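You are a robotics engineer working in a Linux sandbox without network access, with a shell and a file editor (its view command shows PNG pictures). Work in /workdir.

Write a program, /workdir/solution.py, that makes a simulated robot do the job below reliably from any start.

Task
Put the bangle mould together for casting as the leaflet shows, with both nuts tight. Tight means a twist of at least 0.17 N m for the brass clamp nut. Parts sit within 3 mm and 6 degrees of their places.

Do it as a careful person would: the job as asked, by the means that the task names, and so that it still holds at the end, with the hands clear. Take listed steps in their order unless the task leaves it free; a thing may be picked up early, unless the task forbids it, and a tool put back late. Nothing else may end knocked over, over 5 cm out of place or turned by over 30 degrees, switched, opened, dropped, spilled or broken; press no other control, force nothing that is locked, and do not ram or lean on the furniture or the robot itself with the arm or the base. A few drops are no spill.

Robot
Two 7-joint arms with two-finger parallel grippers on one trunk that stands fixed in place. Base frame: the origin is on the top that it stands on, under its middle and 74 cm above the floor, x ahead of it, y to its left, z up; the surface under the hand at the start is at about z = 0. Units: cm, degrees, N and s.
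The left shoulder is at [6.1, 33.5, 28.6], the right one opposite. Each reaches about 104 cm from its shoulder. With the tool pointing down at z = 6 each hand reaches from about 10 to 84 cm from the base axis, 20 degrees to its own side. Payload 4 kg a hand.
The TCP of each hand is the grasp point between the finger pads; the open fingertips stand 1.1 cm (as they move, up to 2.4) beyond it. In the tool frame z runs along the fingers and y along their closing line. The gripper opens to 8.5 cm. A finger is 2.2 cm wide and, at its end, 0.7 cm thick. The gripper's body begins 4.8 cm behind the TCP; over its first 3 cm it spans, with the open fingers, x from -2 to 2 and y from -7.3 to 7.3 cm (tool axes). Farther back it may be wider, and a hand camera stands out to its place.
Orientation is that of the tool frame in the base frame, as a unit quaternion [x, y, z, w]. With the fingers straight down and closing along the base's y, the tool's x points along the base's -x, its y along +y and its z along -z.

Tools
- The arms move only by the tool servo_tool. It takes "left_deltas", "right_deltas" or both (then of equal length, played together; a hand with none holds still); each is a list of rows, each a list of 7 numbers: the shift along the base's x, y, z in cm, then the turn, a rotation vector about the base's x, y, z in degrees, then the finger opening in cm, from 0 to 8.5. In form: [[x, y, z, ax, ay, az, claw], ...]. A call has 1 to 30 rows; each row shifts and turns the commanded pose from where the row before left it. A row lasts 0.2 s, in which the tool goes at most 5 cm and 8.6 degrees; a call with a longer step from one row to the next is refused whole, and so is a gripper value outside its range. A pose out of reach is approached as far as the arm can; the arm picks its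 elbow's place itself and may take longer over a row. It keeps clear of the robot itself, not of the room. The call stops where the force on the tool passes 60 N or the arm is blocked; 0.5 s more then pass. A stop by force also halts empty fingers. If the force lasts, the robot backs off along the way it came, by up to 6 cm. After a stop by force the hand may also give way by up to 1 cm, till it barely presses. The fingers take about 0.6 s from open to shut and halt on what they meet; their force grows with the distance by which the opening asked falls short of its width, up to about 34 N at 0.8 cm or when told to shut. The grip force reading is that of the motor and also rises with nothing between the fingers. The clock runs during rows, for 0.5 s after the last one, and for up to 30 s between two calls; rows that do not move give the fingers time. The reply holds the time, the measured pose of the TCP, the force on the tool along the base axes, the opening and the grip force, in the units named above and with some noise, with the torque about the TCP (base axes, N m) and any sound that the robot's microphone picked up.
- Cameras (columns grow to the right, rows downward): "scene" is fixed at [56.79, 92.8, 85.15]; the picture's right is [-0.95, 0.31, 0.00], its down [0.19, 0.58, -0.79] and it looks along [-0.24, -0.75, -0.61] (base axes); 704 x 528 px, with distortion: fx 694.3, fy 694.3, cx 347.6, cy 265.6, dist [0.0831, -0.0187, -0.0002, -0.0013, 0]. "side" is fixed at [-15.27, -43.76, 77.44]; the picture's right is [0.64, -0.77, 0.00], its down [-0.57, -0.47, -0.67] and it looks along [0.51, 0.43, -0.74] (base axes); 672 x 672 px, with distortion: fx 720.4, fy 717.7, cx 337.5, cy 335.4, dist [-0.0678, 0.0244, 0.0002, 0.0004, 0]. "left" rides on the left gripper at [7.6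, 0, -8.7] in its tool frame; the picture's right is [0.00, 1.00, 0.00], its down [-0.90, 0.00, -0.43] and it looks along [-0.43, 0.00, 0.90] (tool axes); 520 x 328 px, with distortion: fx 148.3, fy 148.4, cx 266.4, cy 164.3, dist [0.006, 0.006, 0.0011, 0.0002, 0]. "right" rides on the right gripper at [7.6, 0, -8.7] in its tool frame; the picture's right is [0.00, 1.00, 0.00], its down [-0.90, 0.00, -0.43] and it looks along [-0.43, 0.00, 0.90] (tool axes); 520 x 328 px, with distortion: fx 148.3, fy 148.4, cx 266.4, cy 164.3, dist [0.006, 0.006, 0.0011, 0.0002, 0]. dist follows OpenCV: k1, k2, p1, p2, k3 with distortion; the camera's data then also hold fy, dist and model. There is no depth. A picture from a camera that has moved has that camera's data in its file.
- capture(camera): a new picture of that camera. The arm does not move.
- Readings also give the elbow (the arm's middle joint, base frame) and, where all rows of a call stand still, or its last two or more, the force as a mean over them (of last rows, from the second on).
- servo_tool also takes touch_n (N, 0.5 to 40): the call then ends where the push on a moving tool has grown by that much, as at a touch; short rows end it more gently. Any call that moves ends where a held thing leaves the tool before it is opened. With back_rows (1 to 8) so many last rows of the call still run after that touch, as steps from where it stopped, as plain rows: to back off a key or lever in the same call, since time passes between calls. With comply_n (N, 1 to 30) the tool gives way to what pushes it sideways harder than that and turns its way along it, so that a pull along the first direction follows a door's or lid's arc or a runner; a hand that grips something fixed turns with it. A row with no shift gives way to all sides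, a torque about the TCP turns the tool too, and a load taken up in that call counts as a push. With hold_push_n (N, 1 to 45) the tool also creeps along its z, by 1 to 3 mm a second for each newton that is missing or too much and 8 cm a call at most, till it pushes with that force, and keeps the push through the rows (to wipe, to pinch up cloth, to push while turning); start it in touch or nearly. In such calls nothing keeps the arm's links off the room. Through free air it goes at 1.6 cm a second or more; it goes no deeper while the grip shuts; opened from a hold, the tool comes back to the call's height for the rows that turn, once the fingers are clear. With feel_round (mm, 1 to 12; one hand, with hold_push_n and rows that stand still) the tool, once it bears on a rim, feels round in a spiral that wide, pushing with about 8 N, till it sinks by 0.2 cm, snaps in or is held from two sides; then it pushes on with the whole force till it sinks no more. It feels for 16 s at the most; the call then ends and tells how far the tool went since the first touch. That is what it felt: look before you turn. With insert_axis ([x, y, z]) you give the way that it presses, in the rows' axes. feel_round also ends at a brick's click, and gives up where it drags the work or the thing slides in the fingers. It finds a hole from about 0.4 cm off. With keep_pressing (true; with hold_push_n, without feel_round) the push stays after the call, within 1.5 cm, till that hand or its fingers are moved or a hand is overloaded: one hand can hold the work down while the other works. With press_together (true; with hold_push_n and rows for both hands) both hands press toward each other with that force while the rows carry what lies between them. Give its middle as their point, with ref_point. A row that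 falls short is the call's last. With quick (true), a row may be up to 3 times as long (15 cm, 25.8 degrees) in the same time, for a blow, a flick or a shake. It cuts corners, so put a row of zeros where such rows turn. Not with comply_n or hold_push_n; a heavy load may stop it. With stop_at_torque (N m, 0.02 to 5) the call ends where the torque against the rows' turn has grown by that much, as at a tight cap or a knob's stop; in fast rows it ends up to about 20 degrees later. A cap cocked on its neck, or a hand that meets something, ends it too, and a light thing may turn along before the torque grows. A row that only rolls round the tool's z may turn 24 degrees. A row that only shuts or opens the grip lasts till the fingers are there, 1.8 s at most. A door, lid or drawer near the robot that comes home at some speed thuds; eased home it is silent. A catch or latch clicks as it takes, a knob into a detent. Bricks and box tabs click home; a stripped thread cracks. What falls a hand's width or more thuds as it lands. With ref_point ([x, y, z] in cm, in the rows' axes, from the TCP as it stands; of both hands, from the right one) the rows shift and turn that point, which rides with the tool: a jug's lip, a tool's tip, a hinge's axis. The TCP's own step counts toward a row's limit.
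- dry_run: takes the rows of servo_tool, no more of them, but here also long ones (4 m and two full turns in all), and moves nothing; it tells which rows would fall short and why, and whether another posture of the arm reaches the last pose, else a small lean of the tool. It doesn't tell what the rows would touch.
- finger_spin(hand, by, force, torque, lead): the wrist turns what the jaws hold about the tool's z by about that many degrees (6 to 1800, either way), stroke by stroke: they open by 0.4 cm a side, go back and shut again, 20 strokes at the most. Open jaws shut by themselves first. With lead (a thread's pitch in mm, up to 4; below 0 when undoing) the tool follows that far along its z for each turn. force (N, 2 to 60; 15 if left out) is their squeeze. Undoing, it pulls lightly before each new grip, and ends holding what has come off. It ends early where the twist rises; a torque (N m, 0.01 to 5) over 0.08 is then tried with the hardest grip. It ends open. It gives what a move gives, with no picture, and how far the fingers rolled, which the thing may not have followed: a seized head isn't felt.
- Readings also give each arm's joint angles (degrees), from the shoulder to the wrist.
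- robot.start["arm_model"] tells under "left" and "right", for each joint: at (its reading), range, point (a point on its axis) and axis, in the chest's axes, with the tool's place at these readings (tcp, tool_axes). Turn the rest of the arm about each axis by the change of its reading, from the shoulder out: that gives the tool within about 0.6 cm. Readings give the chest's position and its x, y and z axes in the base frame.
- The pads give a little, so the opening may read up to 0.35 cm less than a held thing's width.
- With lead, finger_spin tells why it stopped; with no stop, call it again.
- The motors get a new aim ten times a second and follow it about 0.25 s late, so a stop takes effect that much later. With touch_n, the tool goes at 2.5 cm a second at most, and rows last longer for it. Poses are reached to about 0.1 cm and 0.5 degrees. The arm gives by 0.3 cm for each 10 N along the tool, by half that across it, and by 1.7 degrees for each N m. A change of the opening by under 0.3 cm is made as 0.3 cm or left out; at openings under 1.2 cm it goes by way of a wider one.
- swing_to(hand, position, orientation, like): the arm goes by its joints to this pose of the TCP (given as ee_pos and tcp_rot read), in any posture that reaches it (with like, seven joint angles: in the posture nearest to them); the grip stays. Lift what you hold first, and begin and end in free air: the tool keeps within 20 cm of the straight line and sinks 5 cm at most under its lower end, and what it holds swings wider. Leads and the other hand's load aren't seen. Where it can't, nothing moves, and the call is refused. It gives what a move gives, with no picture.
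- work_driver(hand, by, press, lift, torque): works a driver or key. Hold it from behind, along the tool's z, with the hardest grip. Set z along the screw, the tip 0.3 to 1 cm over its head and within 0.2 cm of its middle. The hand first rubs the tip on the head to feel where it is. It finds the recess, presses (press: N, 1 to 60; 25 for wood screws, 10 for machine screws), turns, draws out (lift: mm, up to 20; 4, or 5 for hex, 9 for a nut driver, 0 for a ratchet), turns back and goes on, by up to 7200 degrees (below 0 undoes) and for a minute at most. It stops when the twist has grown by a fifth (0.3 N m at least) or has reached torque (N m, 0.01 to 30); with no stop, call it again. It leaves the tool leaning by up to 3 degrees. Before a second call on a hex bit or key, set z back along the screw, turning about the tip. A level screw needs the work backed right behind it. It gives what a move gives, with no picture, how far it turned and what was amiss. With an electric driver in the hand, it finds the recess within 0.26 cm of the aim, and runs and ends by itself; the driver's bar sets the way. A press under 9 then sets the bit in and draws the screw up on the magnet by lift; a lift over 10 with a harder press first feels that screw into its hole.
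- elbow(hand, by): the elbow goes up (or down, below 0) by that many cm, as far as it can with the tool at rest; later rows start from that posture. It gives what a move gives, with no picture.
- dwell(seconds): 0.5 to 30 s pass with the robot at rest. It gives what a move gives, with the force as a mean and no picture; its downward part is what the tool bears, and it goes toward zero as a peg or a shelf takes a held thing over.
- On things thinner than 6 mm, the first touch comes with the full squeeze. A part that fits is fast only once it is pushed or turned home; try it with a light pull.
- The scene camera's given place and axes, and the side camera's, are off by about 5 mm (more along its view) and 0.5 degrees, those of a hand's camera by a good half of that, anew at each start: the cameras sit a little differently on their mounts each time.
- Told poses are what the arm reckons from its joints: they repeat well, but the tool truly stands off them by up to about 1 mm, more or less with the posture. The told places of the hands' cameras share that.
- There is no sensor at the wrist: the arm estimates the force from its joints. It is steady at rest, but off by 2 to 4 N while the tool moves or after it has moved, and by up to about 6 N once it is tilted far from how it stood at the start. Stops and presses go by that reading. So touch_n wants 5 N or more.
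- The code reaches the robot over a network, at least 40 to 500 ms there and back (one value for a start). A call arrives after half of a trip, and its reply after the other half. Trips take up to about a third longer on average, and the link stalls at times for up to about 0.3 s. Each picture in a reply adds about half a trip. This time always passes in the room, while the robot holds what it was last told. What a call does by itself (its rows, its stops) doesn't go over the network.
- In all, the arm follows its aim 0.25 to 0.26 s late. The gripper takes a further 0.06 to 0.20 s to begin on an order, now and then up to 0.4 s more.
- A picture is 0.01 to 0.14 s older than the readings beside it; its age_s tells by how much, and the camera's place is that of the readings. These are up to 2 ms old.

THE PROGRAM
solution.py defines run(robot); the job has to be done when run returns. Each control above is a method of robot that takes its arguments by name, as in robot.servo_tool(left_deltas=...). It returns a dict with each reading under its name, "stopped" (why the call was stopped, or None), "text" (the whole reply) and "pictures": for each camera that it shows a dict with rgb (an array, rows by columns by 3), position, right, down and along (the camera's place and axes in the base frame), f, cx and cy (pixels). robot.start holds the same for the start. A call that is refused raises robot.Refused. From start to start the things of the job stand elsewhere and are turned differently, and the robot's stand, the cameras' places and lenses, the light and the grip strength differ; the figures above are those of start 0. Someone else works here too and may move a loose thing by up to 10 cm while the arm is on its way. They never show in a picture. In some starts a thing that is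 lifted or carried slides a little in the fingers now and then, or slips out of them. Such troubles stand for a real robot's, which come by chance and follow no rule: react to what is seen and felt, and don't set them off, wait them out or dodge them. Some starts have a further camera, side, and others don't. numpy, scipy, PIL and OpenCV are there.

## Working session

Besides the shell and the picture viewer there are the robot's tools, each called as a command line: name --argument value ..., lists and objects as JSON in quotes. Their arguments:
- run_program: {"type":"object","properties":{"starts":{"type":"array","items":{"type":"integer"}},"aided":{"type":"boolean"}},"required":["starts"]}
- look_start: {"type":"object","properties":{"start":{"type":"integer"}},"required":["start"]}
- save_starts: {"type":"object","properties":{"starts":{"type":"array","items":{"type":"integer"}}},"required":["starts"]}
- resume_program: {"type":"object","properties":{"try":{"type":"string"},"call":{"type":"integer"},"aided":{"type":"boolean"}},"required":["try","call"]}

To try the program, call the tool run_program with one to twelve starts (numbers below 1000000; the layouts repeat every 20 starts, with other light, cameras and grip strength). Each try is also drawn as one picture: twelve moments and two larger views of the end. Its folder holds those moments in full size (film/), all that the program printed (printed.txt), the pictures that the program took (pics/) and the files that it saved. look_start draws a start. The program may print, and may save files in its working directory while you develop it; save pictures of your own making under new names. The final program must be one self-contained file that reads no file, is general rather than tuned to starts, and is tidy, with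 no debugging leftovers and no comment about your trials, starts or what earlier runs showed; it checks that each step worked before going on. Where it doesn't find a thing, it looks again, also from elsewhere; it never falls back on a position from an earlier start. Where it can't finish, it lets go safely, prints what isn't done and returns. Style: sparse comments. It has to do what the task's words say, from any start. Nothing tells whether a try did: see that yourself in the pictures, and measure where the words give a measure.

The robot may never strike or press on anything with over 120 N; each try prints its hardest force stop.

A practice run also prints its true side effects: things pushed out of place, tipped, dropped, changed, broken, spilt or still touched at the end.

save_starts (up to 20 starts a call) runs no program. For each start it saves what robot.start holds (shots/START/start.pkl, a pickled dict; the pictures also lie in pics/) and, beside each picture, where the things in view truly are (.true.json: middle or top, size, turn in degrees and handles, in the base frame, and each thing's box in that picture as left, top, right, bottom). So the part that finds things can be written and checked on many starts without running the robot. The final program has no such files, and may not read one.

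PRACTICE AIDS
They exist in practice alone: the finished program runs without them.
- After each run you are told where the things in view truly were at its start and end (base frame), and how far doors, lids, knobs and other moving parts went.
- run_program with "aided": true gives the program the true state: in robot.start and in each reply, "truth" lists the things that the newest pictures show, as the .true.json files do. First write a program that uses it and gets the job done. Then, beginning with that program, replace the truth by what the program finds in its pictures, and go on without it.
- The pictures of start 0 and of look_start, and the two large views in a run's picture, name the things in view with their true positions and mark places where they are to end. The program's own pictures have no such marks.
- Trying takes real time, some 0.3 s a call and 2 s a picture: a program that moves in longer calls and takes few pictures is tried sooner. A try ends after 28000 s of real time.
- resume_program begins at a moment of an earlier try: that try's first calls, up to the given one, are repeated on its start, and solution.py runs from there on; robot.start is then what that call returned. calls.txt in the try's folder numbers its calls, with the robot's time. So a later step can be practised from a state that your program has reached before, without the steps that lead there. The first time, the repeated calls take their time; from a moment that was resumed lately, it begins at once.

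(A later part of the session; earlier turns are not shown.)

```bash
cd /workdir; cat src/a_motion* src/b_vision*
```

```text
import contextlib
import copy
import functools
import itertools

import cv2
import numpy as np
from scipy.ndimage import gaussian_filter1d
from scipy.spatial.transform import Rotation as Rot

UP = np.array([0.0, 0.0, 1.0])


class Trouble(Exception):
    """A step did not work out."""


class Refusal(Trouble):
    """A move could not be made, and no harm is done."""


# ---------------------------------------------------------------- geometry

def wrap(angle):
    return (angle + 180.0) % 360.0 - 180.0


def unit(v):
    return v / np.maximum(np.linalg.norm(v, axis=-1, keepdims=True), 1e-9)


def heading(angle):
    return np.array([np.cos(np.radians(angle)), np.sin(np.radians(angle)), 0.0])


def bearing(v):
    return np.degrees(np.arctan2(v[1], v[0]))


def turn(vector):
    return Rot.from_rotvec(np.radians(vector)).as_matrix()


def frame(yaw, lean=0.0, roll=0.0):
    """Tool axes: fingers down, camera looking along yaw, closing line tilted by roll, tips swung ahead by lean."""
    angles = np.stack(np.broadcast_arrays(yaw, roll, lean), -1) * [1, 1, -1]
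    return Rot.from_euler('ZXY', angles, degrees=True).as_matrix() * [-1, 1, -1]


def pose_at(place, yaw, lean=0.0, roll=0.0):
    """A tool pose (x, y, z, yaw, lean, roll), or rows of them."""
    angles = np.stack(np.broadcast_arrays(yaw, lean, roll), -1)
    return np.concatenate(np.broadcast_arrays(np.asarray(place, float), angles), -1)


def offset(pose, by):
    return pose + pose_at(by, 0)


def raised(pose, by):
    return offset(pose, by * UP)


def tip_reach(opening):
    """How far the fingertips stand beyond the TCP."""
    return np.sqrt(5.72 ** 2 - (opening / 2 - 0.55) ** 2) - 3.26


def strain(joints):
    """How awkward rows of joint angles are; inf past the safe limits or with the wrist turned over."""
    used = abs(joints) / [150, 110, 165, 142, 150, 112, 162]
    cost = (used ** 8).sum(1) + abs(joints[:, 2]) / 25 + abs(joints[:, 4]) / 90
    over = (joints[:, 5] < 0) & (abs(joints[:, 4]) > 70)
    return np.where((used.max(1) > 1) | (joints[:, 3] < 30) | over, np.inf, cost)


# ---------------------------------------------------------------- arms

class Arm:
    """One arm: its readings, its kinematics and its moves."""

    def __init__(self, robot, side):
        self.robot, self.side = robot, side
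        self.sign = 1 if side == 'left' else -1
        model, chest = robot.start['arm_model'][side], np.array(robot.start['chest position'])
        self.zero = np.array(model['at'])
        self.points, self.axes = np.array(model['point']) + chest, unit(np.array(model['axis']))
        self.tcp = np.array(model['tcp']) + chest
        self.tool = Rot.from_matrix(np.array(model['tool_axes']).T).as_matrix()
        self.shoulder = self.points[0] * [1, 1, 0]
        self.claw, self.load = 8.5, None
        self.mount, self.calibrated = np.zeros(6), False
        self.read(robot.start)
        self.aim = self.pose

    def read(self, reply):
        def get(name):
            return np.array(reply[f'{self.side}_{name}'], float)
        self.p, self.R = get('ee_pos'), Rot.from_quat(get('tcp_rot')).as_matrix()
        self.opening, self.squeeze = float(get('gripper_width')), float(get('grip_force'))
        self.joints = get('joint angles')
        yaw, roll, back = Rot.from_matrix(self.R * [-1, 1, -1]).as_euler('ZXY', degrees=True)
        self.pose = pose_at(self.p, yaw, -back, roll)
        return reply

    def chain(self, joints):
        """TCP, tool axes, joint points and joint axes for rows of joint angles."""
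        R, t = np.tile(np.eye(3), (len(joints), 1, 1)), np.zeros((len(joints), 3))
        points, axes = [], []
        for point, axis, change in zip(self.points, self.axes, (joints - self.zero).T):
            points.append(R @ point + t)
            axes.append(R @ axis)
            R = R @ turn(change[:, None] * axis)
            t = points[-1] - R @ point
        return R @ self.tcp + t, R @ self.tool, np.stack(points, 1), np.stack(axes, 1)

    def advance(self, joints, poses, free=1.0):
        """One least-motion step of the joints toward the poses, as the arm itself takes it."""
        p, R, points, axes = self.chain(joints)
        wanted = frame(*poses[:, 3:].T)
        error = np.c_[poses[:, :3] - p, 30 * Rot.from_matrix(wanted @ R.transpose(0, 2, 1)).as_rotvec()]
        J = np.concatenate([np.cross(axes, p[:, None] - points), 30 * axes], 2) * np.reshape(free, (-1, 1))
        step = np.degrees(J @ np.linalg.solve(J.transpose(0, 2, 1) @ J + np.eye(6), error[..., None]))[..., 0]
        return joints + step / np.maximum(1, abs(step).max(1, keepdims=True) / 25)

    def reach(self, poses, joints):
        """Joint angles for the poses, near the given ones and with the same swivel of the elbow."""
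        poses = np.atleast_2d(poses)
        joints = np.broadcast_to(joints, (len(poses), 7))
        for _ in range(16):
            joints = self.advance(joints, poses, [1, 1, 0, 1, 1, 1, 1])
        p, R = self.chain(joints)[:2]
        miss = abs(p - poses[:, :3]).max(1) + 30 * abs(R - frame(*poses[:, 3:].T)).max((1, 2))
        return np.where(miss[:, None] < 0.3, wrap(joints), 180.0)

    def postures(self, poses):
        """Six postures for each pose: three swivels of the elbow and the wrist either way round."""
        poses = np.repeat(poses, 3, 0)
        toward = bearing((poses[:, :3] - 31 * frame(*poses[:, 3:].T)[:, :, 2] - self.shoulder).T)
        joints = np.tile([[0.0, 20, swivel, 115, 0, 45, 0] for swivel in (0, 25, -25)], (len(poses) // 3, 1))
        joints[:, 0], joints[:, 6] = -self.sign * toward, 180 - self.sign * (poses[:, 3] - toward)
        joints = self.reach(poses, joints)
        return np.stack([joints, wrap(joints * [1, 1, 1, 1, 1, -1, 1] + [0, 0, 0, 0, 180, 0, 180])], 1).reshape(-1, 7)

    def call(self, control, **arguments):
        try:
            return self.read(getattr(self.robot, control)(**arguments))
        except self.robot.Refused as refusal:
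            raise Refusal(f'the {self.side} arm refused: {refusal}') from None

    def halt(self, why):
        self.aim = self.pose
        raise Trouble(f'the {self.side} arm: {why}')

    def swing(self, pose, joints):
        orientation = Rot.from_matrix(frame(*pose[3:])).as_quat().tolist()
        stopped = self.call('swing_to', hand=self.side, position=pose[:3].tolist(), orientation=orientation,
                            like=joints.tolist())['stopped']
        if stopped or np.linalg.norm(self.p - pose[:3]) > 1:
            self.halt(stopped or 'fell short')
        self.aim = np.array(pose, float)

    def play(self, rows, **options):
        """Run the rows; tells whether they ended at a touch."""
        for first in range(0, len(rows), 30):
            chunk = np.array(rows[first:first + 30], float).tolist()
            stopped = self.call('servo_tool', **{f'{self.side}_deltas': chunk}, **options)['stopped']
            if stopped and (not options or 'measured' in stopped):
                self.halt(stopped)
            if stopped:
                return True
        return False

    def still(self, count):
        return [[0, 0, 0, 0, 0, 0, self.claw]] * count

    def go(self, pose, step=3.5, **options):
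        """Go straight from the commanded pose to this one; tells whether that ended at a touch."""
        span = np.r_[pose[:3] - self.aim[:3], wrap(pose[3:] - self.aim[3:])]
        count = int(max(np.linalg.norm(span[:3]) / step, np.linalg.norm(span[3:]) / 7)) + 1
        frames = frame(*np.linspace(self.aim[3:], self.aim[3:] + span[3:], count + 1).T)
        turns = Rot.from_matrix(frames[1:] @ frames[:-1].transpose(0, 2, 1)).as_rotvec(degrees=True)
        if self.play([[*span[:3] / count, *by, self.claw] for by in turns] + self.still(1), **options):
            self.aim = self.aim + span * ((self.p - self.aim[:3]) @ span[:3]) / max(span[:3] @ span[:3], 1e-6)
            return True
        if np.linalg.norm(self.p - pose[:3]) > 0.8:
            self.halt('fell short')
        self.aim = np.array(pose, float)
        return False

    def spin(self, by, torque, pitch):
        """Turn what stands between the jaws; gives why that ended early, if so, and how far the fingers rolled."""
        reply = self.call('finger_spin', hand=self.side, by=by, force=60, torque=torque, lead=10 * pitch)
        self.aim = self.pose
        return reply['stopped'] or '', abs(reply.get('fingers rolled', 0))

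    def unwind(self, yaw, joints):
        """Roll the upright tool back to a yaw, the way round that takes the wrist back to these joint angles."""
        wound = 1.2 * self.sign * (self.joints[6] - joints[6])
        by = wound + wrap(yaw - self.aim[3] - wound)
        count = int(abs(by) / 15) + 1
        self.play([[0, 0, 0, 0, 0, by / count, self.claw]] * count)
        self.aim = np.r_[self.aim[:3], yaw, self.aim[4:]]

    def lower(self, pose, step):
        """Go down to the pose, or till something bears the tool; gives the height left to go."""
        touched, left = self.go(pose, step, touch_n=7), self.p[2] - pose[2]
        return max(0.01, left) if touched or left > 0.2 else 0.0

    def grip(self, opening):
        self.claw = float(np.clip(opening, 0, 8.5))
        self.play(self.still(3))

    def holds(self, width):
        return self.squeeze > 6 and -0.4 < self.opening - width < 0.6


# ---------------------------------------------------------------- cameras

CAMERA_AT = np.array([7.62, 0.0, -8.65])
CAMERA_AXES = turn([0, -25.5, 0]) @ turn([0, 0, 90])


def box(xs, ys, zs):
    return np.array([(x, y, z) for x in xs for y in ys for z in zs], float)


def grown(mask, by):
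    return cv2.dilate(np.uint8(mask), cv2.getStructuringElement(cv2.MORPH_ELLIPSE, (2 * by + 1,) * 2)) > 0


class View:
    """A picture of a hand camera, with the tool's pose when it was taken."""

    def __init__(self, arm, picture):
        self.arm, self.tool_p, self.opening = arm, arm.p, arm.opening
        told = np.array([picture[k] for k in ('right', 'down', 'along')], float).T
        self.tool_R = Rot.from_matrix(told @ CAMERA_AXES.T).as_matrix()
        self.rgb = np.asarray(picture['rgb'], np.float32)
        self.focal = np.array([picture['f'], picture.get('fy', picture['f'])], float)
        self.centre = np.array([picture['cx'], picture['cy']], float)
        self.dist = np.array(picture.get('dist', np.zeros(5)), float)
        self.clear = ~self.hand()
        logs = np.log(cv2.GaussianBlur(self.rgb, (0, 0), 0.7) + 4)
        tint = logs[..., ::2] - logs[..., 1:2]
        palm = self.paint([self.tool_p + box((-2, 2), (-3, 3), (-8, -5.5)) @ self.tool_R.T])
        self.red, self.blue = (tint - np.median(tint[palm], 0)).transpose(2, 0, 1)
        self.light = self.rgb.min(2) / np.percentile(self.rgb.min(2)[self.clear], 80)

    def camera(self, mount=None):
        mount = self.arm.mount if mount is None else mount
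        return (self.tool_p + self.tool_R @ (CAMERA_AT + mount[:3]), self.tool_R @ turn(mount[3:]) @ CAMERA_AXES)

    def project(self, points, mount=None):
        eye, axes = self.camera(mount)
        local = (points - eye) @ axes
        flat = np.clip(local[..., :2] / np.maximum(local[..., 2:], 0.01), -4, 4)
        x, y, (k1, k2, p1, p2, k3) = flat[..., 0], flat[..., 1], self.dist
        r = x * x + y * y
        return self.centre + self.focal * np.stack([x * k + 2 * p1 * x * y + p2 * (r + 2 * x * x),
                                                    y * k + 2 * p2 * x * y + p1 * (r + 2 * y * y)], -1)

    def at_height(self, pixels, z):
        flat = cv2.undistortPoints(((np.reshape(pixels, (-1, 1, 2)) - self.centre) / self.focal),
                                   np.eye(3), self.dist)[:, 0]
        eye, axes = self.camera()
        rays = np.c_[flat, np.ones(len(flat))] @ axes.T
        return eye + rays * ((z - eye[2]) / np.minimum(rays[:, 2], -0.01))[:, None]

    def paint(self, hulls):
        mask = np.zeros(self.rgb.shape[:2], np.uint8)
        for hull in hulls:
            pixels = np.round(self.project(hull) * 8).astype(np.int32)
            cv2.fillConvexPoly(mask, cv2.convexHull(pixels), 1, shift=3)
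        return mask > 0

    def less(self, mask):
        view = copy.copy(self)
        view.clear = self.clear & ~grown(mask, 2)
        return view

    def without(self, parts):
        """This view, less what the parts cover."""
        return self.less(self.paint([hull for part in parts for hull in part.hulls()]))

    def stencil(self, kind):
        """This view with white where the picture has that kind of part's colour, and black elsewhere."""
        view = copy.copy(self)
        view.mask = cv2.morphologyEx(kind.colour(self).astype(np.uint8), cv2.MORPH_OPEN, np.ones((3, 3))) > 0
        view.rgb = view.mask[..., None] * np.float32([255, 200, 0])
        return view

    def hand(self):
        """Where the gripper covers the picture."""
        half, tip = self.opening / 2, tip_reach(self.opening)
        hulls = [box((-2, 2), (-4, 4), (-8, -4.9))]
        for s in (-1, 1):
            hulls += [np.r_[box((-1.1, 1.1), (s * half, s * (half + 0.7)), (tip,)),
                            box((-1.1, 1.1), (s * half, s * (half + 1.45)), (tip - 0.8, tip - 3.8))],
                      np.r_[box((-1.4, 1.4), (s * half, s * (half + 2.4)), (tip - 3.9,)),
                            box((-2, 2), (s * 0.5, s * 7.3), (-7.5,))]]
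        hulls = [self.tool_p + hull @ self.tool_R.T for hull in hulls]
        return grown(self.paint(hulls), 2 if self.arm.calibrated else 14)

    def sample(self, image, pixels):
        pixels = np.asarray(pixels, np.float32)
        grid = pixels.reshape(-1, 1, 2) if pixels.ndim == 2 else pixels
        values = cv2.remap(image.astype(np.float32), grid, None, cv2.INTER_LINEAR)
        return values.reshape(pixels.shape[:-1] + image.shape[2:])

    def edges(self, points, tangents, reach, channels):
        """The picture's edges next to the projected points: places, normals and which were found."""
        pixels = self.project(points)
        along = unit(self.project(points + 0.01 * tangents) - pixels)
        normals = along[:, ::-1] * [1, -1]
        offsets = np.arange(-reach - 2, reach + 2.01, 0.25)
        lines = pixels[:, None] + normals[:, None] * offsets[:, None]
        profile = np.mean([self.sample(self.rgb, lines + k * along[:, None]) for k in (-0.7, 0, 0.7)], 0)
        slope = 4 * np.linalg.norm(gaussian_filter1d(profile @ channels.T, 2.5, axis=1, order=1), axis=2)
        open_ = self.sample(self.clear, lines) > 0.99
        peak = (slope >= np.roll(slope, 1, 1)) & (slope > np.roll(slope, -1, 1)) & (abs(offsets) <= reach) & open_
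        row, best = np.arange(len(pixels)), (peak * slope * np.exp(-(offsets / reach) ** 2)).argmax(1)
        before, top, after = slope[row, best - 1], slope[row, best], slope[row, best + 1]
        shift = offsets[best] + 0.125 * (before - after) / np.minimum(before - 2 * top + after, -1e-6)
        seen = self.sample(self.clear, pixels) > 0.99
        return pixels + normals * shift[:, None], normals, seen & peak[row, best] & (top > 4), seen


# ---------------------------------------------------------------- shapes

def line(a, b, trim=0.25):
    a, b = np.array(a, float), np.array(b, float)
    length = np.linalg.norm(b - a)
    steps = np.linspace(trim, length - trim, max(2, int(length / 0.35)))
    return a + unit(b - a) * steps[:, None], np.tile(unit(b - a), (len(steps), 1))


def arc(centre, radius, count, start=0, end=360):
    angles = np.radians(start + (end - start) * (np.arange(count) + 0.5) / count)
    c, s = np.cos(angles), np.sin(angles)
    return centre + radius * np.c_[c, s, 0 * c], np.c_[-s, c, 0 * c]


def joined(curves):
    return tuple(np.concatenate(part) for part in zip(*curves))


def rectangle(a, b, z):
    corners = [(a, -b, z), (a, b, z), (-a, b, z), (-a, -b, z)]
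    return [line(corners[i - 1], corners[i], 0.4) for i in range(4)]


class Flat:
    """A part that is known by the edges of its top face."""

    def __init__(self, curves, channels=np.eye(3)):
        self.points, self.tangents = joined(curves)
        self.channels = np.array(channels, float)

    def outline(self, eye):
        return self.points, self.tangents


class Turned:
    """A part that is round about its z, from (radius, z) pairs; rings (radius, z, facing) are edges on flat faces."""

    def __init__(self, profile, rings=(), channels=np.eye(3)):
        self.channels = np.array(channels, float)
        self.radii, self.levels = np.array(profile, float).T
        self.rings, self.height = rings, self.levels[-1]

    def covers(self, eye, points, before=False):
        """Whether the sight lines through the points meet the part."""
        rays = unit(points - eye)
        span = np.hypot(self.height, 2 * self.radii.max())
        depth = np.linspace(-span, -0.15 if before else span, 160)
        path = points[:, None] + rays[:, None] * depth[:, None]
        radius = np.interp(path[..., 2], self.levels, self.radii, left=-1, right=-1)
        return (np.hypot(path[..., 0], path[..., 1]) < radius).any(1)

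    def outline(self, eye):
        curves = [arc([0, 0, z], r, int(14 + 14 * r)) for r, z in zip(self.radii, self.levels)]
        for r0, z0, r1, z1 in zip(self.radii, self.levels, self.radii[1:], self.levels[1:]):
            if z1 - z0 > 0.3:
                cosine = (r0 + (r1 - r0) * (eye[2] - z0) / (z1 - z0)) / max(np.hypot(*eye[:2]), 1e-6)
                for side in (-1, 1) if abs(cosine) < 0.98 else ():
                    out = heading(bearing(eye) + side * np.degrees(np.arccos(cosine)))
                    a, b = r0 * out + z0 * UP, r1 * out + z1 * UP
                    steps = np.linspace(0.15, 0.85, int((z1 - z0) / 0.2) + 1)[:, None]
                    curves.append((a + (b - a) * steps, np.tile(unit(b - a), (len(steps), 1))))
        points, tangents = joined(curves)
        across = 0.05 * unit(np.cross(tangents, points - eye))
        keep = ~(self.covers(eye, points + across) & self.covers(eye, points - across))
        curves = [(points[keep], tangents[keep])]
        for r, z, facing in self.rings:
            if facing * unit(eye - z * UP)[2] > 0.45:
                points, tangents = arc([0, 0, z], r, int(14 + 14 * r))
                keep = ~self.covers(eye, points + 0.02 * facing * UP, before=True)
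                curves.append((points[keep], tangents[keep]))
        return joined(curves)


class Body:
    """A shape at a pose, with the freedom (cm, degrees, along the given axes) that a fit leaves it."""

    def __init__(self, shape, p, R, freedom=(2, 2, 0, 0, 0, 20), axes=None):
        self.shape, self.p, self.R = shape, np.array(p, float), np.array(R, float)
        self.freedom, self.axes = np.array(freedom, float), np.eye(3) if axes is None else axes
        self.pivot, self.match, self.seen = np.zeros(3), 0.0, 0.0

    @property
    def yaw(self):
        return bearing(self.R[:, 0])

    def at(self, point):
        return self.p + np.asarray(point, float) @ self.R.T

    def moved(self, change):
        R = turn(self.axes @ change[3:]) @ self.R
        return self.at(self.pivot) + self.axes @ change[:3] - R @ self.pivot, R


def fit(bodies, views, reaches=(6, 4, 3, 2, 2), calibrate=False):
    """Shift the bodies (and the camera's mount) till their edges lie on those of the pictures."""
    arm = views[0].arm
    spread = np.concatenate([b.freedom for b in bodies] + [np.array([1, 1, 1, 0.5, 0.5, 0.5]) * calibrate])
    free, state, mount = np.flatnonzero(spread), np.zeros(len(spread)), arm.mount

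    def misses(state, k, view, points, targets, normals):
        p, R = bodies[k].moved(state[6 * k:6 * k + 6])
        seen_from = view.arm.mount if view.arm is not arm else mount + state[-6:]
        return ((view.project(p + points @ R.T, seen_from) - targets) * normals).sum(1)

    for reach in reaches:
        pairs, totals = [], np.zeros((len(bodies), 2))
        for k, body in enumerate(bodies):
            p, R = body.moved(state[6 * k:6 * k + 6])
            for view in views:
                points, tangents = body.shape.outline((view.camera()[0] - p) @ R)
                targets, normals, found, seen = view.edges(p + points @ R.T, tangents @ R.T, reach, body.shape.channels)
                totals[k] += seen.sum(), len(seen)
                if found.any():
                    pairs.append((k, view, points[found], targets[found], normals[found]))
        slopes = []
        for pair in pairs:
            base, slope = misses(state, *pair), np.zeros((len(pair[2]), len(state)))
            for i in free[(free // 6 == pair[0]) | (free >= len(state) - 6)]:
                slope[:, i] = (misses(state + 1e-3 * np.eye(len(state))[i], *pair) - base) / 1e-3
            slopes.append(slope[:, free])
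        for _ in range(4 if pairs else 0):
            miss, slope = np.concatenate([misses(state, *pair) for pair in pairs]), np.concatenate(slopes)
            weight = 2 / (1 + (miss / max(0.35, reach / 5)) ** 2)
            state[free] -= np.linalg.solve(slope.T @ (slope * weight[:, None]) + np.diag(spread[free] ** -2.0),
                                           slope.T @ (weight * miss) + state[free] / spread[free] ** 2)
        arm.mount = mount + state[-6:]
    hits = np.zeros(len(bodies))
    for pair in pairs:
        hits[pair[0]] += np.exp(-0.5 * (misses(state, *pair) / 0.6) ** 2).sum()
    for k, body in enumerate(bodies):
        body.p, body.R = body.moved(state[6 * k:6 * k + 6])
        body.match, body.seen = hits[k] / max(totals[k, 0], 8), totals[k, 0] / totals[k, 1]
```

```bash
cd /workdir; cat src/c_parts* src/d_plan*
```

```text
# ---------------------------------------------------------------- the parts, each with its origin at its foot

STUD, STUD_TOP, BASE_TOP, PLATE_TOP = 4.9, 5.0, 1.2, 4.0
VENT_PORT, CONE_PORT = np.array([0, -3.43, 0.8]), np.array([0, 3.45, 0.8])


def drum(radius, low, high, x=0.0):
    levels = np.linspace(low, high, int((high - low) / 0.8) + 2)
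    return np.concatenate([arc([x, 0, z], radius, int(6 + 6 * radius))[0] for z in levels])


def slab(corners, low, high):
    edge = joined([line([*a, 0], [*b, 0], 0) for a, b in zip(corners, corners[1:] + corners[:1])])[0][::2]
    edge = np.r_[edge, np.c_[corners, np.zeros(len(corners))]]
    return np.r_[edge + low * UP, edge + high * UP]


def block(x0, x1, y0, y1, low, high):
    return slab([(x0, y0), (x1, y0), (x1, y1), (x0, y1)], low, high)


class Grasp:
    """Where the fingers take a part: the point on its top, the width, the depth, and the closing line's turn from x."""

    def __init__(self, at, width, depth, turned=0.0, slack=1.2):
        self.at, self.width, self.depth, self.turned = np.array(at, float), width, depth, turned
        self.pinch, self.opening = self.at - depth / 2 * UP, width + slack


class Kind:
    """A kind of part: its colour, its edges, its bulk as convex pieces, and its grasps, the best first."""

    def __init__(self, name, colour, shape, bulk, *grasps):
        self.name, self.colour, self.shape, self.bulk, self.grasps = name, colour, shape, bulk, grasps
        self.points = np.concatenate(bulk)
        self.middle, self.big = self.points.mean(0), np.ptp(self.points[:, 1]) > 5
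        self.round = isinstance(shape, Turned)

    @property
    def period(self):
        """After how many degrees the outline repeats."""
        return 360 if self is SHELL else 180

    def makeshifts(self):
        """Skewed grasps for shifting a round part that lies on its side; the jaws turn it square as they shut."""
        best, skews = self.grasps[0], (-20, 20, -35, 35, -50, 50)
        return tuple(Grasp(best.at, best.width, best.depth, skew, 1.2 + abs(skew) / 14) for skew in skews)


SHELL_SIDE = [(0, 3.77), (0, 4.7), (4.4, 4.7), (5.8, 3.3), (5.8, 0)]

BASE = Kind('base', lambda v: (v.blue > -0.06) & (abs(v.red) < 0.15),
            Flat(rectangle(7, 5.2, 1.05), channels=[[1, 0, -1]]),
            [block(-7, 7, -5.2, 5.2, 0, BASE_TOP)] + [drum(0.25, BASE_TOP, STUD_TOP, s * STUD) for s in (-1, 1)])
CORE = Kind('core', lambda v: (v.light > 1) & (v.blue > -0.12) & (abs(v.red) < 0.1),
            Turned([(3.12, 0), (3.12, 2), (0.76, 2.001), (0.76, 5.15), (0.65, 5.3)], [(3.12, 2, 1)]),
            [np.r_[drum(3.15, 0, 2), drum(2, 2, 2)], drum(0.78, 2, 5.3)], Grasp((0, 0, 5.3), 1.55, 2.4))
SHELL = Kind('half shell', lambda v: (v.red > 0.1) & (v.blue > -0.03),
             Flat([line((a[0], s * a[1], 2), (b[0], s * b[1], 2)) for s in (-1, 1)
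                   for a, b in zip(SHELL_SIDE, SHELL_SIDE[1:])]
                  + [arc([0, 0, 2], 3.77, 30, -86, 86), arc([STUD, 0, 2], 0.3, 10)]),
             [slab([(x, s * y) for x, y in piece], 0, 2) for s in (-1, 1)
              for piece in ([*SHELL_SIDE[:3], (2.3, 3)], [(2.3, 3), *SHELL_SIDE[2:], (3.77, 0)])],
             Grasp((4.7, 0, 2), 2.2, 1.15), *(Grasp((3.55, 3.55 * s, 2), 2.83, 1.15, 45 * s) for s in (-1, 1)))
PLATE = Kind('plate', lambda v: (v.red < -0.15) & (v.blue > 0.17),
             Flat(rectangle(5.8, 4.7, 0.8) + [arc([x, y, 0.8], r, 10) for x, y, r in (
                 (0, 0, 0.8), (STUD, 0, 0.3), (-STUD, 0, 0.3), (0, CONE_PORT[1], 0.36), (0, VENT_PORT[1], 0.22))]),
             [block(-5.8, 5.8, -4.7, 4.7, 0, 0.8)] + [block(x, x + 0.6, -2.3, 2.3, 0.8, 2.2) for x in (-2.5, 1.9)],
             Grasp((0, 0, 2.2), 5.0, 1.1))
NUT = Kind('nut', lambda v: ((v.blue < np.clip(-0.2 - 2.2 * v.red, -0.6, -0.25)) & (v.red > -0.1)
                             & (v.red < 0.15 - 0.27 * v.blue)),
           Turned([(0.77, 0), (0.77, 1.42), (1.16, 1.44), (1.18, 2.5), (1.08, 2.6)],
                  [(0.3, 2.6, 1), (0.35, 0, -1), (0.77, 0, -1), (1.16, 1.44, -1)]),
           [drum(0.77, 0, 1.4), drum(1.18, 1.4, 2.6)], Grasp((0, 0, 2.6), 2.36, 1.0))
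VENT = Kind('vent tube', lambda v: (v.red < -0.25) & (v.blue < -0.05),
            Turned([(0.2, 0), (0.24, 0.05), (0.24, 0.72), (0.6, 0.721), (0.6, 4)]),
            [drum(0.24, 0, 0.72), drum(0.6, 0.72, 4)], Grasp((0, 0, 4), 1.2, 1.7))
CONE = Kind('pouring cone', lambda v: (v.blue < -0.2) & (v.red > 0.42) & (v.red > 0.2 - 0.27 * v.blue),
            Turned([(0.36, 0), (0.41, 0.07), (0.41, 0.74), (0.76, 0.741), (0.76, 2), (1.51, 3.25), (1.51, 4.2)],
                   [(1.3, 4.2, 1)]),
            [drum(0.41, 0, 0.74), drum(0.76, 0.74, 2), np.r_[drum(0.76, 2, 2), drum(1.51, 3.25, 4.2)]],
            Grasp((0, 0, 4.2), 3.02, 1.4))


class Part(Body):
    def __init__(self, kind, p, R):
        super().__init__(kind.shape, p, R)
        self.kind, self.fitted, self.shifted, self.tight = kind, kind is BASE, False, False

    @property
    def level(self):
        return self.R[2, 2] > 0.9999

    @property
    def upright(self):
        return self.R[2, 2] > 0.9

    @property
    def middle(self):
        return self.at(self.kind.middle)

    @property
    def heights(self):
        return self.at(self.kind.points)[:, 2]

    def hulls(self):
        return [self.at(piece) for piece in self.kind.bulk]

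    def handle(self, grasp):
        """The point at which the part is taken, and how far below it the fingertips go."""
        if self.upright or not self.kind.round:
            return self.at(grasp.at), grasp.depth
        point = self.at(grasp.pinch)
        return point, min(1.1, point[2] - self.heights.min() - 0.15)

    def grips(self, grasp, yaws, lean):
        """Tool poses that take the part between the ends of the pads; the hand rolls to suit a tilted plate."""
        point, depth = self.handle(grasp)
        rolls = np.degrees(np.arctan2(frame(yaws)[:, :, 1] @ -self.R[:, 2], self.R[2, 2])) * (self.kind is PLATE)
        side = 1.0 if lean > 0 else -1.0
        corner = point + frame(yaws, 0, rolls) @ [side * max(0.0, 1.1 - 1.5 * np.sin(np.radians(abs(lean)))), 0, depth]
        return pose_at(corner - frame(yaws, lean, rolls) @ [1.1 * side, 0, tip_reach(grasp.width)], yaws, lean, rolls)


class Load:
    """A part as the jaws hold and square it: its pose in the tool's axes."""

    def __init__(self, part, grasp, tool_p, tool_R):
        self.part, self.kind, self.grasp = part, part.kind, grasp
        self.sure, self.seen, self.home, self.missed = part.level or not part.kind.big, None, None, False
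        self.upright, self.origin = part.upright or self.kind.big, np.r_[part.middle[:2], part.heights.min()]
        R = tool_R.T @ part.R @ turn([0, 0, grasp.turned])
        axis, across = unit(R[:, 2] * [1, 0, 1]), np.array([0, 1.0 if R[1, 0] > 0 else -1.0, 0])
        self.R = np.c_[across, np.cross(axis, across), axis] @ turn([0, 0, -grasp.turned])
        self.p = (part.at(grasp.pinch) - tool_p) @ tool_R * [1, 0, 1] - self.R @ grasp.pinch

    @property
    def points(self):
        return self.p + self.kind.points @ self.R.T

    @property
    def lean(self):
        """The tool's lean at which the part stands upright."""
        return np.degrees(np.arctan2(-self.R[0, 2], -self.R[2, 2]))

    @property
    def quarters(self):
        """By how many quarter turns from upright the part is to be put down; a nut is stood up if it can be."""
        if self.upright or (self.kind is NUT and abs(self.lean) < 60):
            return 0
        return 1 if abs(self.lean) < 152 else 2

    def follow(self, tool_p, tool_R):
        self.part.p, self.part.R = tool_p + tool_R @ self.p, tool_R @ self.R

    def yaw_for(self, part_yaw):
        return wrap(part_yaw + bearing(self.R[1]) - 90)

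    def over(self, place, yaws):
        """The tool pose, or rows of them, that stands the part at the place."""
        return pose_at(place - frame(yaws, self.lean) @ self.p, yaws, self.lean)

    def laid(self, spot, yaws):
        """Tool poses that put the part down at the spot."""
        lean = self.lean - 90 * self.quarters * np.sign(self.lean)
        points = self.points @ frame(yaws, lean).transpose(0, 2, 1)
        return pose_at(spot - np.c_[points.mean(1)[:, :2], points[..., 2].min(1)], yaws, lean)


def hand_boxes(opening):
    """Lower and upper corners of boxes round one half of the hand, in its own axes; the pads come first."""
    half, tip = opening / 2, tip_reach(opening)
    return np.array([[(-1.1, half, tip - 0.8), (1.1, half + 1, tip)],
                     [(-1.1, half, tip - 3.8), (1.1, half + 1.45, tip - 0.8)],
                     [(-1.9, half, -4.8), (1.9, half + 2.6, tip - 3.8)],
                     [(-2, -1, -8.5), (2, 7.3, -3.5)],
                     [(6.8, -1, -12), (10.2, 2, -8.5)],
                     [(-5.8, -1, -19), (8.2, 5, -8.5)]])


# ---------------------------------------------------------------- getting about

EVERY_WAY = np.arange(0, 360, 15.0)


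class Bench:
    """The two arms and the parts between them."""

    def __init__(self, robot):
        self.robot = robot
        self.arms = [Arm(robot, 'left'), Arm(robot, 'right')]
        self.parts, self.blocked, self.vacated = [], [], []
        self.leaflet, self.sides = np.array([[38.0, -60, 0], [38.0, 60, 0]]), [46.0, 46.0]

    def other(self, arm):
        return self.arms[1 - self.arms.index(arm)]

    def rest(self, arm):
        pose = pose_at([28, 34 * arm.sign, 25], 180)
        return pose, arm.postures(pose[None])[0]

    def links(self, arm, joints):
        p, _, points, _ = arm.chain(joints)
        shoulder, elbow, wrist = points[:, 1:2], points[:, 3:4], points[:, 5:6]
        steps = np.linspace(0, 1, 5)[:, None]
        return np.concatenate([(shoulder + elbow) / 2, elbow + (wrist - elbow) * steps,
                               wrist + (p[:, None] - wrist) * steps[1:3] * 0.8], 1)

    def obstacles(self, skip):
        """Balls (x, y, z, radius) that stand for the parts, the arms' columns and the two ends of the leaflet."""
        end = np.array([(x, 0, z) for z in range(0, 27, 2) for x in np.arange(z / 2, 19, 3)])
        groups = [(part.at(part.kind.points), 0.0) for part in self.parts if part is not skip]
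        groups += [(arm.shoulder + np.arange(0, 26, 2)[:, None] * UP, 5.2) for arm in self.arms]
        groups += [(corner + end, 1.2) for corner in self.leaflet]
        return np.concatenate([np.c_[points, np.full(len(points), radius)] for points, radius in groups])

    def clearance(self, arm, joints, opening, skip=None, load=None):
        """The least gap that rows of joint angles leave to the parts and the room."""
        p, R = arm.chain(joints)[:2]
        boxes = hand_boxes(opening)
        corners = np.concatenate([box(b[:, 0], (b[1, 1], -b[1, 1]), b[:, 2]) for b in boxes])
        if load is not None:
            boxes = np.r_[boxes, [[load.min(0), [load[:, 0].max(), abs(load[:, 1]).max(), load[:, 2].max()]]]]
        hand = p[:, None] + corners @ R.transpose(0, 2, 1)
        body = np.concatenate([hand, self.links(arm, joints)], 1)
        thick = np.r_[np.zeros(len(corners)), np.full(body.shape[1] - len(corners), 5.0)]
        x, y, z = body.transpose(2, 0, 1)
        idle = self.other(arm)
        pose, parked = self.rest(idle)
        beside = np.r_[self.links(idle, parked[None])[0], [pose[:3] + 4 * UP, pose[:3] + 10 * UP]]
        foot_x, foot_y, _ = self.leaflet.T
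        short, past = np.interp(y, foot_y, foot_x) - x, np.maximum(foot_y[0] - y, y - foot_y[1])
        limits = [np.maximum(0.9 * (short + z / 2), past) - 1, short + 17, self.sides[0] - y, self.sides[1] + y,
                  np.hypot(x, y) - 10, np.linalg.norm(body[:, :, None] - beside, axis=3).min(2) - 10]
        gaps = [np.min(limits, 0) - thick, (z - thick - 1.7)[:, 16:]]
        obstacles = self.obstacles(skip)
        local = (obstacles[:, :3] - p[:, None]) @ R
        local[..., 1] = abs(local[..., 1])
        for low, high in boxes:
            apart = np.linalg.norm(local - np.clip(local, low, high), axis=2) - obstacles[:, 3]
            gaps.append(np.where(apart > 0.1, apart, -5))
        return np.min([gap.min(1) for gap in gaps], 0)

    def choose(self, arm, poses, opening, skip, extra=0.0, load=None):
        """The cost, pose and joint angles of the best of the poses."""
        for pose, radius in self.blocked:
            alike = (abs((frame(*poses[:, 3:].T) * frame(*pose[3:])).sum(1))[:, 1:] > [0.9, 0.97]).all(1)
            extra = extra + 6.0 * alike * (np.linalg.norm(poses[:, :2] - pose[:2], axis=1) < radius)
        joints = arm.postures(poses)
        cost = strain(joints) + np.repeat(np.broadcast_to(extra, len(poses)), 6)
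        able = np.flatnonzero(np.isfinite(cost))
        if len(able):
            gap = self.clearance(arm, joints[able], opening, skip, load)
            cost[able] += np.where(gap < 0.1, np.inf, 3 * np.maximum(0, 1.5 - gap))
        best = cost.argmin()
        return cost[best], poses[best // 6], joints[best]

    def handiest(self, poses, opening, extra, skip=None):
        """The hand, pose and joint angles that serve best for one of the poses."""
        cost, pose, joints, arm = min(((*self.choose(arm, poses, opening, skip, extra), arm) for arm in self.arms),
                                      key=lambda option: option[0])
        if not np.isfinite(cost):
            raise Trouble(f'no hand gets to the {skip.kind.name if skip else "mould"}')
        return arm, pose, joints

    def lowest(self, arm, p, R):
        """The least height of the fingertips and the load at rows of tool poses."""
        points = np.r_[box((-1.1, 1.1), (-5, 5), (2.5,)), arm.load.points if arm.load else np.zeros((0, 3))]
        return (p[:, 2] + points @ R[:, 2].T).min()

    def leg(self, arm, start, end):
        """The clearance and the raised ends (poses, joint angles) of the best swing between two stances."""
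        held, load = (arm.load.part, arm.load.points) if arm.load else (None, None)
        best = (-np.inf,)
        for height in (9, 10, 11, 12, 14, 16, 19, 22, 26, 30, 35):
            ends = np.array([raised(pose, max(0, height - pose[2])) for pose, _ in (start, end)])
            angles = arm.reach(ends, np.array([start[1], end[1]]))
            if abs(angles).max() < 175:
                path = np.linspace(*angles, 25)
                p, R = arm.chain(path)[:2]
                way = unit(p[-1] - p[0])
                stray = np.linalg.norm(p - p[0] - np.outer((p - p[0]) @ way, way), axis=1).max()
                gap = min(1.5, self.clearance(arm, path, arm.opening, held, load).min(), self.lowest(arm, p, R) - 5,
                          19 - stray, p[:, 2].min() - ends[:, 2].min() + 5)
                best = max(best, (gap - height / 50, ends, angles[1]), key=lambda option: option[0])
                if gap == 1.5:
                    break
        return best

    def routes(self, arm, end):
        """Series of swings to a stance, the clearest first: direct, or by way of a stance in the open."""
        start = arm.aim, arm.joints
        routes = [[self.leg(arm, start, end)]]
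        if routes[0][0][0] > 0:
            yield routes.pop()
        poses = np.concatenate([pose_at([28, y * arm.sign, 22], EVERY_WAY[::4]) for y in (5, 22)])
        for between in zip(poses, arm.postures(poses)[::6]):
            if np.isfinite(strain(between[1][None])):
                routes.append([self.leg(arm, start, between), self.leg(arm, between, end)])
        rated = [(min(leg[0] for leg in route) - 0.3 * len(route), route) for route in routes]
        yield from (route for gap, route in sorted(rated, key=lambda option: -option[0])[:4] if gap > -4)

    def travel(self, arm, pose, joints):
        """Go up, swing over as low as is safe, and come down at the pose."""
        if not np.array_equal(pose, self.rest(arm)[0]):
            self.park(self.other(arm))
        for route in self.routes(arm, (pose, joints)):
            note('   route', *[f'{leg[0]:.1f} z{leg[1][1, 2]:.0f}' for leg in route])
            try:
                for _, ends, angles in route:
                    if abs(ends[0, 2] - arm.p[2]) > 0.2:
                        arm.go(ends[0])
                    arm.swing(ends[1], angles)
            except Refusal:
                if ends is route[0][1]:
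                    continue
                break
            if ends[1, 2] > pose[2] + 0.2:
                arm.go(pose)
            return
        self.blocked.append((pose, 12))
        raise Refusal(f'the {arm.side} arm has no clear way')

    def park(self, arm):
        pose, joints = self.rest(arm)
        if np.linalg.norm(arm.p - pose[:3]) > 2 or abs(arm.joints - joints).max() > 30:
            self.travel(arm, pose, joints)

    def plan(self, part, seat):
        """The cost, hand, grasp, pose and joint angles that serve best for carrying the part to the seat."""
        kind, best = part.kind, (np.inf,)
        lying = kind.round and abs(part.R[2, 2]) < 0.9
        ideal = 0 if part.upright or not kind.round or (lying and not seat and kind is not NUT) else -40
        leans = sorted(np.arange(-55, 56, 5.0), key=lambda lean: abs(lean + 0.1 - ideal))
        grasps = kind.grasps + (kind.makeshifts() if lying and not seat else ())
        for grasp, lean in itertools.product(grasps, leans):
            slant = abs(lean - ideal) / 15 if ideal else abs(lean) / 8 + 2 * bool(lean)
            slant += 8 * bool(grasp.turned) + abs(grasp.turned) / 10
            if slant > best[0] or (abs(lean) > 40 and part.upright):
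                continue
            across = grasp.turned + (bearing(part.R[:, 2]) if lying else part.yaw + 90)
            groups = [EVERY_WAY] if kind.round and not lying else across + np.array([[0.0], [180.0]])
            swept = box((-1.1, 1.1), (grasp.opening / 2,), (0, 2.4)) if lying and grasp.turned else None
            for arm, yaws in itertools.product(self.arms, groups):
                cost, grip, joints = self.choose(arm, part.grips(grasp, yaws, lean), grasp.opening, part,
                                                 slant + max(0.0, -arm.sign * part.p[1]) / 4, swept)
                if cost < best[0]:
                    cost += self.landing(arm, Load(part, grasp, grip[:3], frame(*grip[3:])), seat)[0]
                if cost < best[0]:
                    best = (cost, arm, grasp, grip, joints)
        return best

    def spots(self, load):
        """Places that are known to be flat and roomy enough for the load."""
        return self.vacated[-2 * load.kind.big:] or [load.origin]

    def landing(self, arm, load, seat, yaws=EVERY_WAY, spot=None):
        """The cost, pose and joint angles for bringing the load to a seat or, with none, to a free spot."""
        opening = load.grasp.width + 0.6
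        if seat:
            poses = load.over(seat.p + seat.short * UP, yaws if load.kind.round else [load.yaw_for(seat.yaw)])
            return self.choose(arm, poses, opening, load.part, np.inf if abs(load.lean) > 65 else 0.0)
        poses = np.concatenate([load.laid(spot, yaws) for spot in (self.spots(load) if spot is None else [spot])])
        extra = np.maximum(0, -arm.sign * poses[:, 1]) / 4 + (0, 8 * (load.kind is NUT), 15)[load.quarters]
        return self.choose(arm, poses, opening, load.part, extra, load.points)
```

```bash
cd /workdir; cat src/e_find*
```

```text
# ---------------------------------------------------------------- finding parts

SURE, LIKELY, POSSIBLE = 0.65, 0.4, 0.27
LEAFLET_WIDTH = 42


def distinct(guesses, count, apart):
    """The best of the (score, place, ...) guesses that are not near a better one."""
    kept = []
    for guess in sorted(guesses, key=lambda guess: -guess[0]):
        if len(kept) < count and all(np.linalg.norm((guess[1] - other[1])[:2]) > apart for other in kept):
            kept.append(guess)
    return kept


def around(point, radius):
    return point[:2] + np.array([[-radius], [radius]])


def edge_field(views, grid, channels):
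    """The directions of the edges that the pictures show at the grid's points, as doubled angles."""
    field, count = 0, 0
    for view in views:
        pixels = view.project(grid)
        seen = cv2.erode(view.sample(view.clear, pixels), np.ones((7, 7))) > 0.99
        dy, dx = np.gradient(cv2.GaussianBlur(view.sample(view.rgb, pixels), (0, 0), 1.1) @ channels.T, axis=(0, 1))
        edge = ((dx + 1j * dy) ** 2).sum(-1)
        field, count = field + seen * edge / (abs(edge) + 12), count + seen
    field = field / np.maximum(count, 1)
    return np.stack([field.real, field.imag], -1).astype(np.float32)


def level_guesses(kind, views, area, heights, count):
    """Level poses at which the part's top face has edges all round."""
    points, tangents = kind.shape.outline(1000 * UP + 0.1)
    guesses, cell = [], 0.25 if kind.big else 0.12
    rim = int(np.hypot(*(points - kind.middle)[:, :2].T).max() / cell) + 4
    xs, ys = (np.arange(low - rim * cell, high + rim * cell, cell) for low, high in area.T)
    for z in heights:
        grid = np.stack(np.meshgrid(xs, ys, z + np.percentile(points[:, 2], 75)), -1)[:, :, 0]
        field = edge_field(views, grid, kind.shape.channels)
        for yaw in [0] if kind.round else range(0, kind.period, 4):
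            R = turn([0, 0, yaw])
            column, row, _ = np.round((points - kind.middle) @ R.T / cell).astype(int).T + rim
            doubled = 2 * np.radians(bearing((tangents @ R.T).T))
            kernel = np.zeros((2 * rim + 1, 2 * rim + 1, 2), np.float32)
            np.add.at(kernel, (row, column), -np.c_[np.cos(doubled), np.sin(doubled)] / len(points))
            score = cv2.matchTemplate(field, kernel, cv2.TM_CCORR)
            for i, j in np.argwhere((score > 0.15) & (score == cv2.dilate(score, np.ones((15, 15))))):
                guesses.append((score[i, j], np.array([xs[j + rim], ys[i + rim], z + kind.middle[2]]), R))
    return [Part(kind, middle - R @ kind.middle, R) for _, middle, R in distinct(guesses, count, 6 * cell)]


def overlap(part, stencils):
    """How well the part's outline covers its colour, in the pictures that glare has spoilt least."""
    shares = []
    for view in stencils:
        shape = view.paint(part.hulls())
        if (shape & view.clear).sum() > 0.5 * shape.sum() > 0:
            near = (cv2.dilate(shape.astype(np.uint8), np.ones((13, 13))) > 0) & view.clear
            shares.append((shape & view.mask & near).sum() / ((shape | view.mask) & near).sum())
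    return np.mean(np.sort(shares)[len(shares) // 3:]) if shares else 0.0


def colour_spots(kind, stencils, area, count):
    """Places at which the pictures agree on the part's colour."""
    masks, spots = [(view.mask & view.clear).astype(np.uint8) for view in stencils], []
    for view, mask in zip(stencils, masks):
        _, _, stats, centres = cv2.connectedComponentsWithStats(mask)
        for centre in centres[1:][np.argsort(-stats[1:, 4])[:10]]:
            spots.append(view.at_height(np.tile(centre, (28, 1)), np.linspace(0.6, 7.4, 28)))
    spots, blur = np.reshape(spots, (-1, 3)), 25 if kind.big else 3 * kind.grasps[0].width ** 0.5
    spots = spots[((spots[:, :2] > area[0]) & (spots[:, :2] < area[1])).all(1)]
    for _ in range(count if len(spots) else 0):
        votes, seen = 0, 1.0
        for view, mask in zip(stencils, masks):
            pixels = view.project(spots)
            votes += np.sqrt(view.sample(cv2.GaussianBlur(np.float32(mask), (0, 0), blur), pixels))
            seen += view.sample(view.clear, pixels)
        spot = spots[(votes / seen).argmax()]
        if (votes / seen).max() < 0.15:
            return
        yield spot
        for view, mask in zip(stencils, masks):
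            mask[grown(view.paint([spot + kind.points - kind.middle]), 4)] = 0


def climb(part, stencils):
    """Shift and turn the part step by step, wherever that makes it cover its colour better."""
    best = overlap(part, stencils)
    for size, step, sign in itertools.product((1, 1, 0.6, 0.4), np.diag([1, 1, 1.2, 12, 12, 12]), (1, -1)):
        trial = Part(part.kind, *part.moved(size * sign * step))
        cover = overlap(trial, stencils)
        if cover > best:
            best, part.p, part.R = cover, trial.p, trial.R


def turned_guesses(kind, stencils, spot):
    """The attitudes in which the part covers its colour best at the spot; a round one either end first."""
    if kind.round:
        tilts, yaws = [(0, 0), (180, 0), *itertools.product((35, 85), range(0, 360, 24))], [0]
    else:
        tilts, yaws = [(0, 0), *itertools.product((20, 45), range(0, 360, 60))], range(0, kind.period, 20)
    turns = [turn(tilt * heading(way)) @ turn([0, 0, yaw]) for tilt, way in tilts for yaw in yaws]
    parts = sorted((Part(kind, spot - R @ kind.middle, R) for R in turns), key=lambda part: -overlap(part, stencils))
    guesses, rests, half = [], np.array([0, 35, 90 if kind is VENT else 76, 180]), kind.grasps[0].at / 2
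    for part in parts[:5]:
        part.pivot, part.freedom = kind.middle, np.array([1, 1, 1, 20, 20, 20])
        if kind.big:
            climb(part, stencils)
        fit([part], stencils, (10, 8, 6, 4, 3))
        if not kind.round:
            guesses.append(part)
        for axis in (part.R[:, 2], -part.R[:, 2]) if kind.round else ():
            tilt = rests[abs(rests - np.degrees(np.arccos(axis[2]))).argmin()]
            R = turn(tilt * heading(bearing(axis) + 90))
            if all(other.R[:, 2] @ R[:, 2] < 0.98 for other in guesses):
                guesses.append(Part(kind, part.at(half) - R @ half, R))
    return guesses


def polish(guess, views, stencils):
    """The guess fitted to the pictures, and rated. It stays level unless a tilt fits clearly better."""
    kind, fits = guess.kind, [guess]
    for tilt in [0] if kind is BASE else [0, 15]:
        part = Part(kind, fits[-1].p, fits[-1].R)
        part.pivot, part.freedom = kind.middle, np.array([1, 1, 0.7 * (kind is not BASE), tilt, tilt, 10])
        fit([part], views, (6, 4, 3, 2, 2) if kind.big else (4, 3, 2, 2))
        sunk = max(0.0, -0.3 - part.heights.min())
        part.cover = overlap(part, stencils)
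        doubt = (0.16 if part.R[2, 2] > 0.7 and not kind.big else 0.06) * bool(tilt or 0.7 < part.R[2, 2] < 0.9)
        doubt += 0.15 * (kind is VENT and part.R[2, 2] < -0.9)
        part.rating = part.match + (0.2 if kind.big else 0.5) * (part.cover - 0.8) - doubt - sunk / 2
        part.rating -= max(0.0, 0.4 - part.cover) * kind.big
        part.rating *= part.seen > 0.15
        fits.append(part)
    return max(fits[1:], key=lambda part: part.rating)


def face_ports(plate, views):
    """Turn the plate's frame round if the larger, darker port lies on the wrong side."""
    def shade(port):
        hole = np.concatenate([arc(port, radius, 12)[0] for radius in (0.15, 0.27, 0.36)])
        pixels = [view.project(plate.at(np.r_[hole, arc(port, 0.75, 12)[0]])) for view in views]
        blues = np.array([view.sample(view.rgb[..., 2], at) for view, at in zip(views, pixels)])
        seen = np.array([view.sample(view.clear, at).min() > 0.99 for view, at in zip(views, pixels)])
        return blues[:, :len(hole)].mean(1) / np.maximum(np.median(blues[:, len(hole):], 1), 1), seen

    (large, seen), (small, also_seen) = shade(CONE_PORT), shade(VENT_PORT)
    note('   ports', large, small, seen & also_seen)
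    if (large - small)[seen & also_seen].sum() > 0:
        plate.R = plate.R @ turn([0, 0, 180])


def face_spigot(vent, views, hints):
    """Turn a lying tube end for end if its spigot shows at the other end; where it is hidden, the hints decide."""
    def shown(part):
        spigot, body = part.hulls()
        pixels = [VENT.colour(view) & view.clear & view.paint([spigot]) & ~grown(view.paint([body]), 1)
                  for view in views]
        return np.sum(pixels) + sum(2 * hint.R[:, 2] @ part.R[:, 2] for hint in hints)

    other = Part(VENT, vent.at(4.72 * UP), vent.R @ turn([180, 0, 0]))
    note('   spigot', shown(vent), shown(other))
    if abs(vent.R[2, 2]) < 0.5 and shown(other) > shown(vent) + 3:
        vent.p, vent.R = other.p, other.R


def locate(kind, views, area, heights, count=1, hints=(), least=LIKELY):
    """Up to so many parts of a kind within the area (two corners), the surest first."""
    stencils = [view.stencil(kind) for view in views]
    found = [polish(hint, views, stencils) for hint in hints]

    def best(above):
        rated = [(part.rating, part.middle, part) for part in found if part.rating > above]
        return [part for _, _, part in distinct(rated, count, 2.0)]

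    if kind.big:
        found += [polish(guess, views, stencils) for guess in level_guesses(kind, views, area, heights, count + 2)]
    for spot in colour_spots(kind, stencils, area, count + 1) if kind is not BASE else ():
        if sum(part.upright for part in best(SURE)) == count:
            break
        levels = np.arange(0, max(1.0, spot[2] - kind.middle[2] + 1), 0.5)
        guesses = level_guesses(kind, views, around(spot, 2), levels, 2)
        for over in (0, 1) if kind.round else ():
            guesses.append(Part(kind, np.r_[spot[:2], 0.3 + kind.shape.height * over], turn([180 * over, 0, 0])))
        here = [polish(guess, views, stencils) for guess in guesses]
        if not any(part.rating > SURE for part in here):
            here += [polish(guess, views, stencils) for guess in turned_guesses(kind, stencils, spot)]
        found += here
    for part in found[:len(hints)]:
        part.rating = max(part.rating + 0.08, part.match - 0.12)
    note('   locate', kind.name, *[f'{g.at(kind.middle)} t{np.degrees(np.arccos(np.clip(g.R[2, 2], -1, 1))):.0f} y{g.yaw if g.upright else bearing(g.R[:, 2]):.1f} r{g.rating:.2f} m{g.match:.2f} c{g.cover:.2f};' for g in sorted(found, key=lambda g: -g.rating)[:count + 1]])
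    parts = best(least)
    if parts and kind is PLATE:
        face_ports(parts[0], views)
    if parts and kind is VENT:
        face_spigot(parts[0], views, hints)
    return parts


def find_leaflet(views):
    """The two ends of the leaflet's foot, a long step from wood to paper; None if it does not show."""
    ys, xs = np.meshgrid(np.arange(-55, 55, 0.25), np.arange(32, 60, 0.25))
    best, ends = 0.7, None
    for slope in np.arange(-0.16, 0.17, 0.01):
        grid, steps, seen = np.stack([xs + slope * ys, ys, 0 * ys], -1), 0, 0
        for view in views:
            pixels = view.project(grid)
            clear = cv2.erode(view.sample(view.clear, pixels), np.ones((7, 7))) > 0.99
            step = gaussian_filter1d(view.sample(view.blue, pixels), 1.5, axis=0, order=1)
            steps, seen = steps + clear * np.tanh(np.maximum(100 * step, 0) - 0.5), seen + clear
        score = cv2.blur(steps / np.maximum(seen, 1), (4 * LEAFLET_WIDTH, 1))
        if score.max() > best:
            middle, half = grid.reshape(-1, 3)[score.argmax()], np.array([slope, 1, 0]) * LEAFLET_WIDTH / 2
            best, ends = score.max(), np.array([middle - half, middle + half])
    return ends


def table_edge(views, sign):
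    """How far to one side the table's top is seen to run on without a long edge."""
    ys = np.arange(42, 66, 0.25)
    grid = np.stack(np.meshgrid(np.arange(3, 48, 0.5), sign * ys, 0), -1)[:, :, 0]
    steps, seen = 0, 0
    for view in views:
        pixels = view.project(grid)
        clear = cv2.erode(view.sample(view.clear, pixels), np.ones((9, 1))) > 0.99
        step = gaussian_filter1d(np.log(view.sample(view.rgb, pixels) + 4), 3, axis=0, order=1)
        steps, seen = steps + clear * np.linalg.norm(step, axis=2), seen + clear
    plain = (steps < 0.02 * seen).mean(1) > 0.2
    return ys[np.r_[plain[:-1], False].argmin()] - 0.5
```

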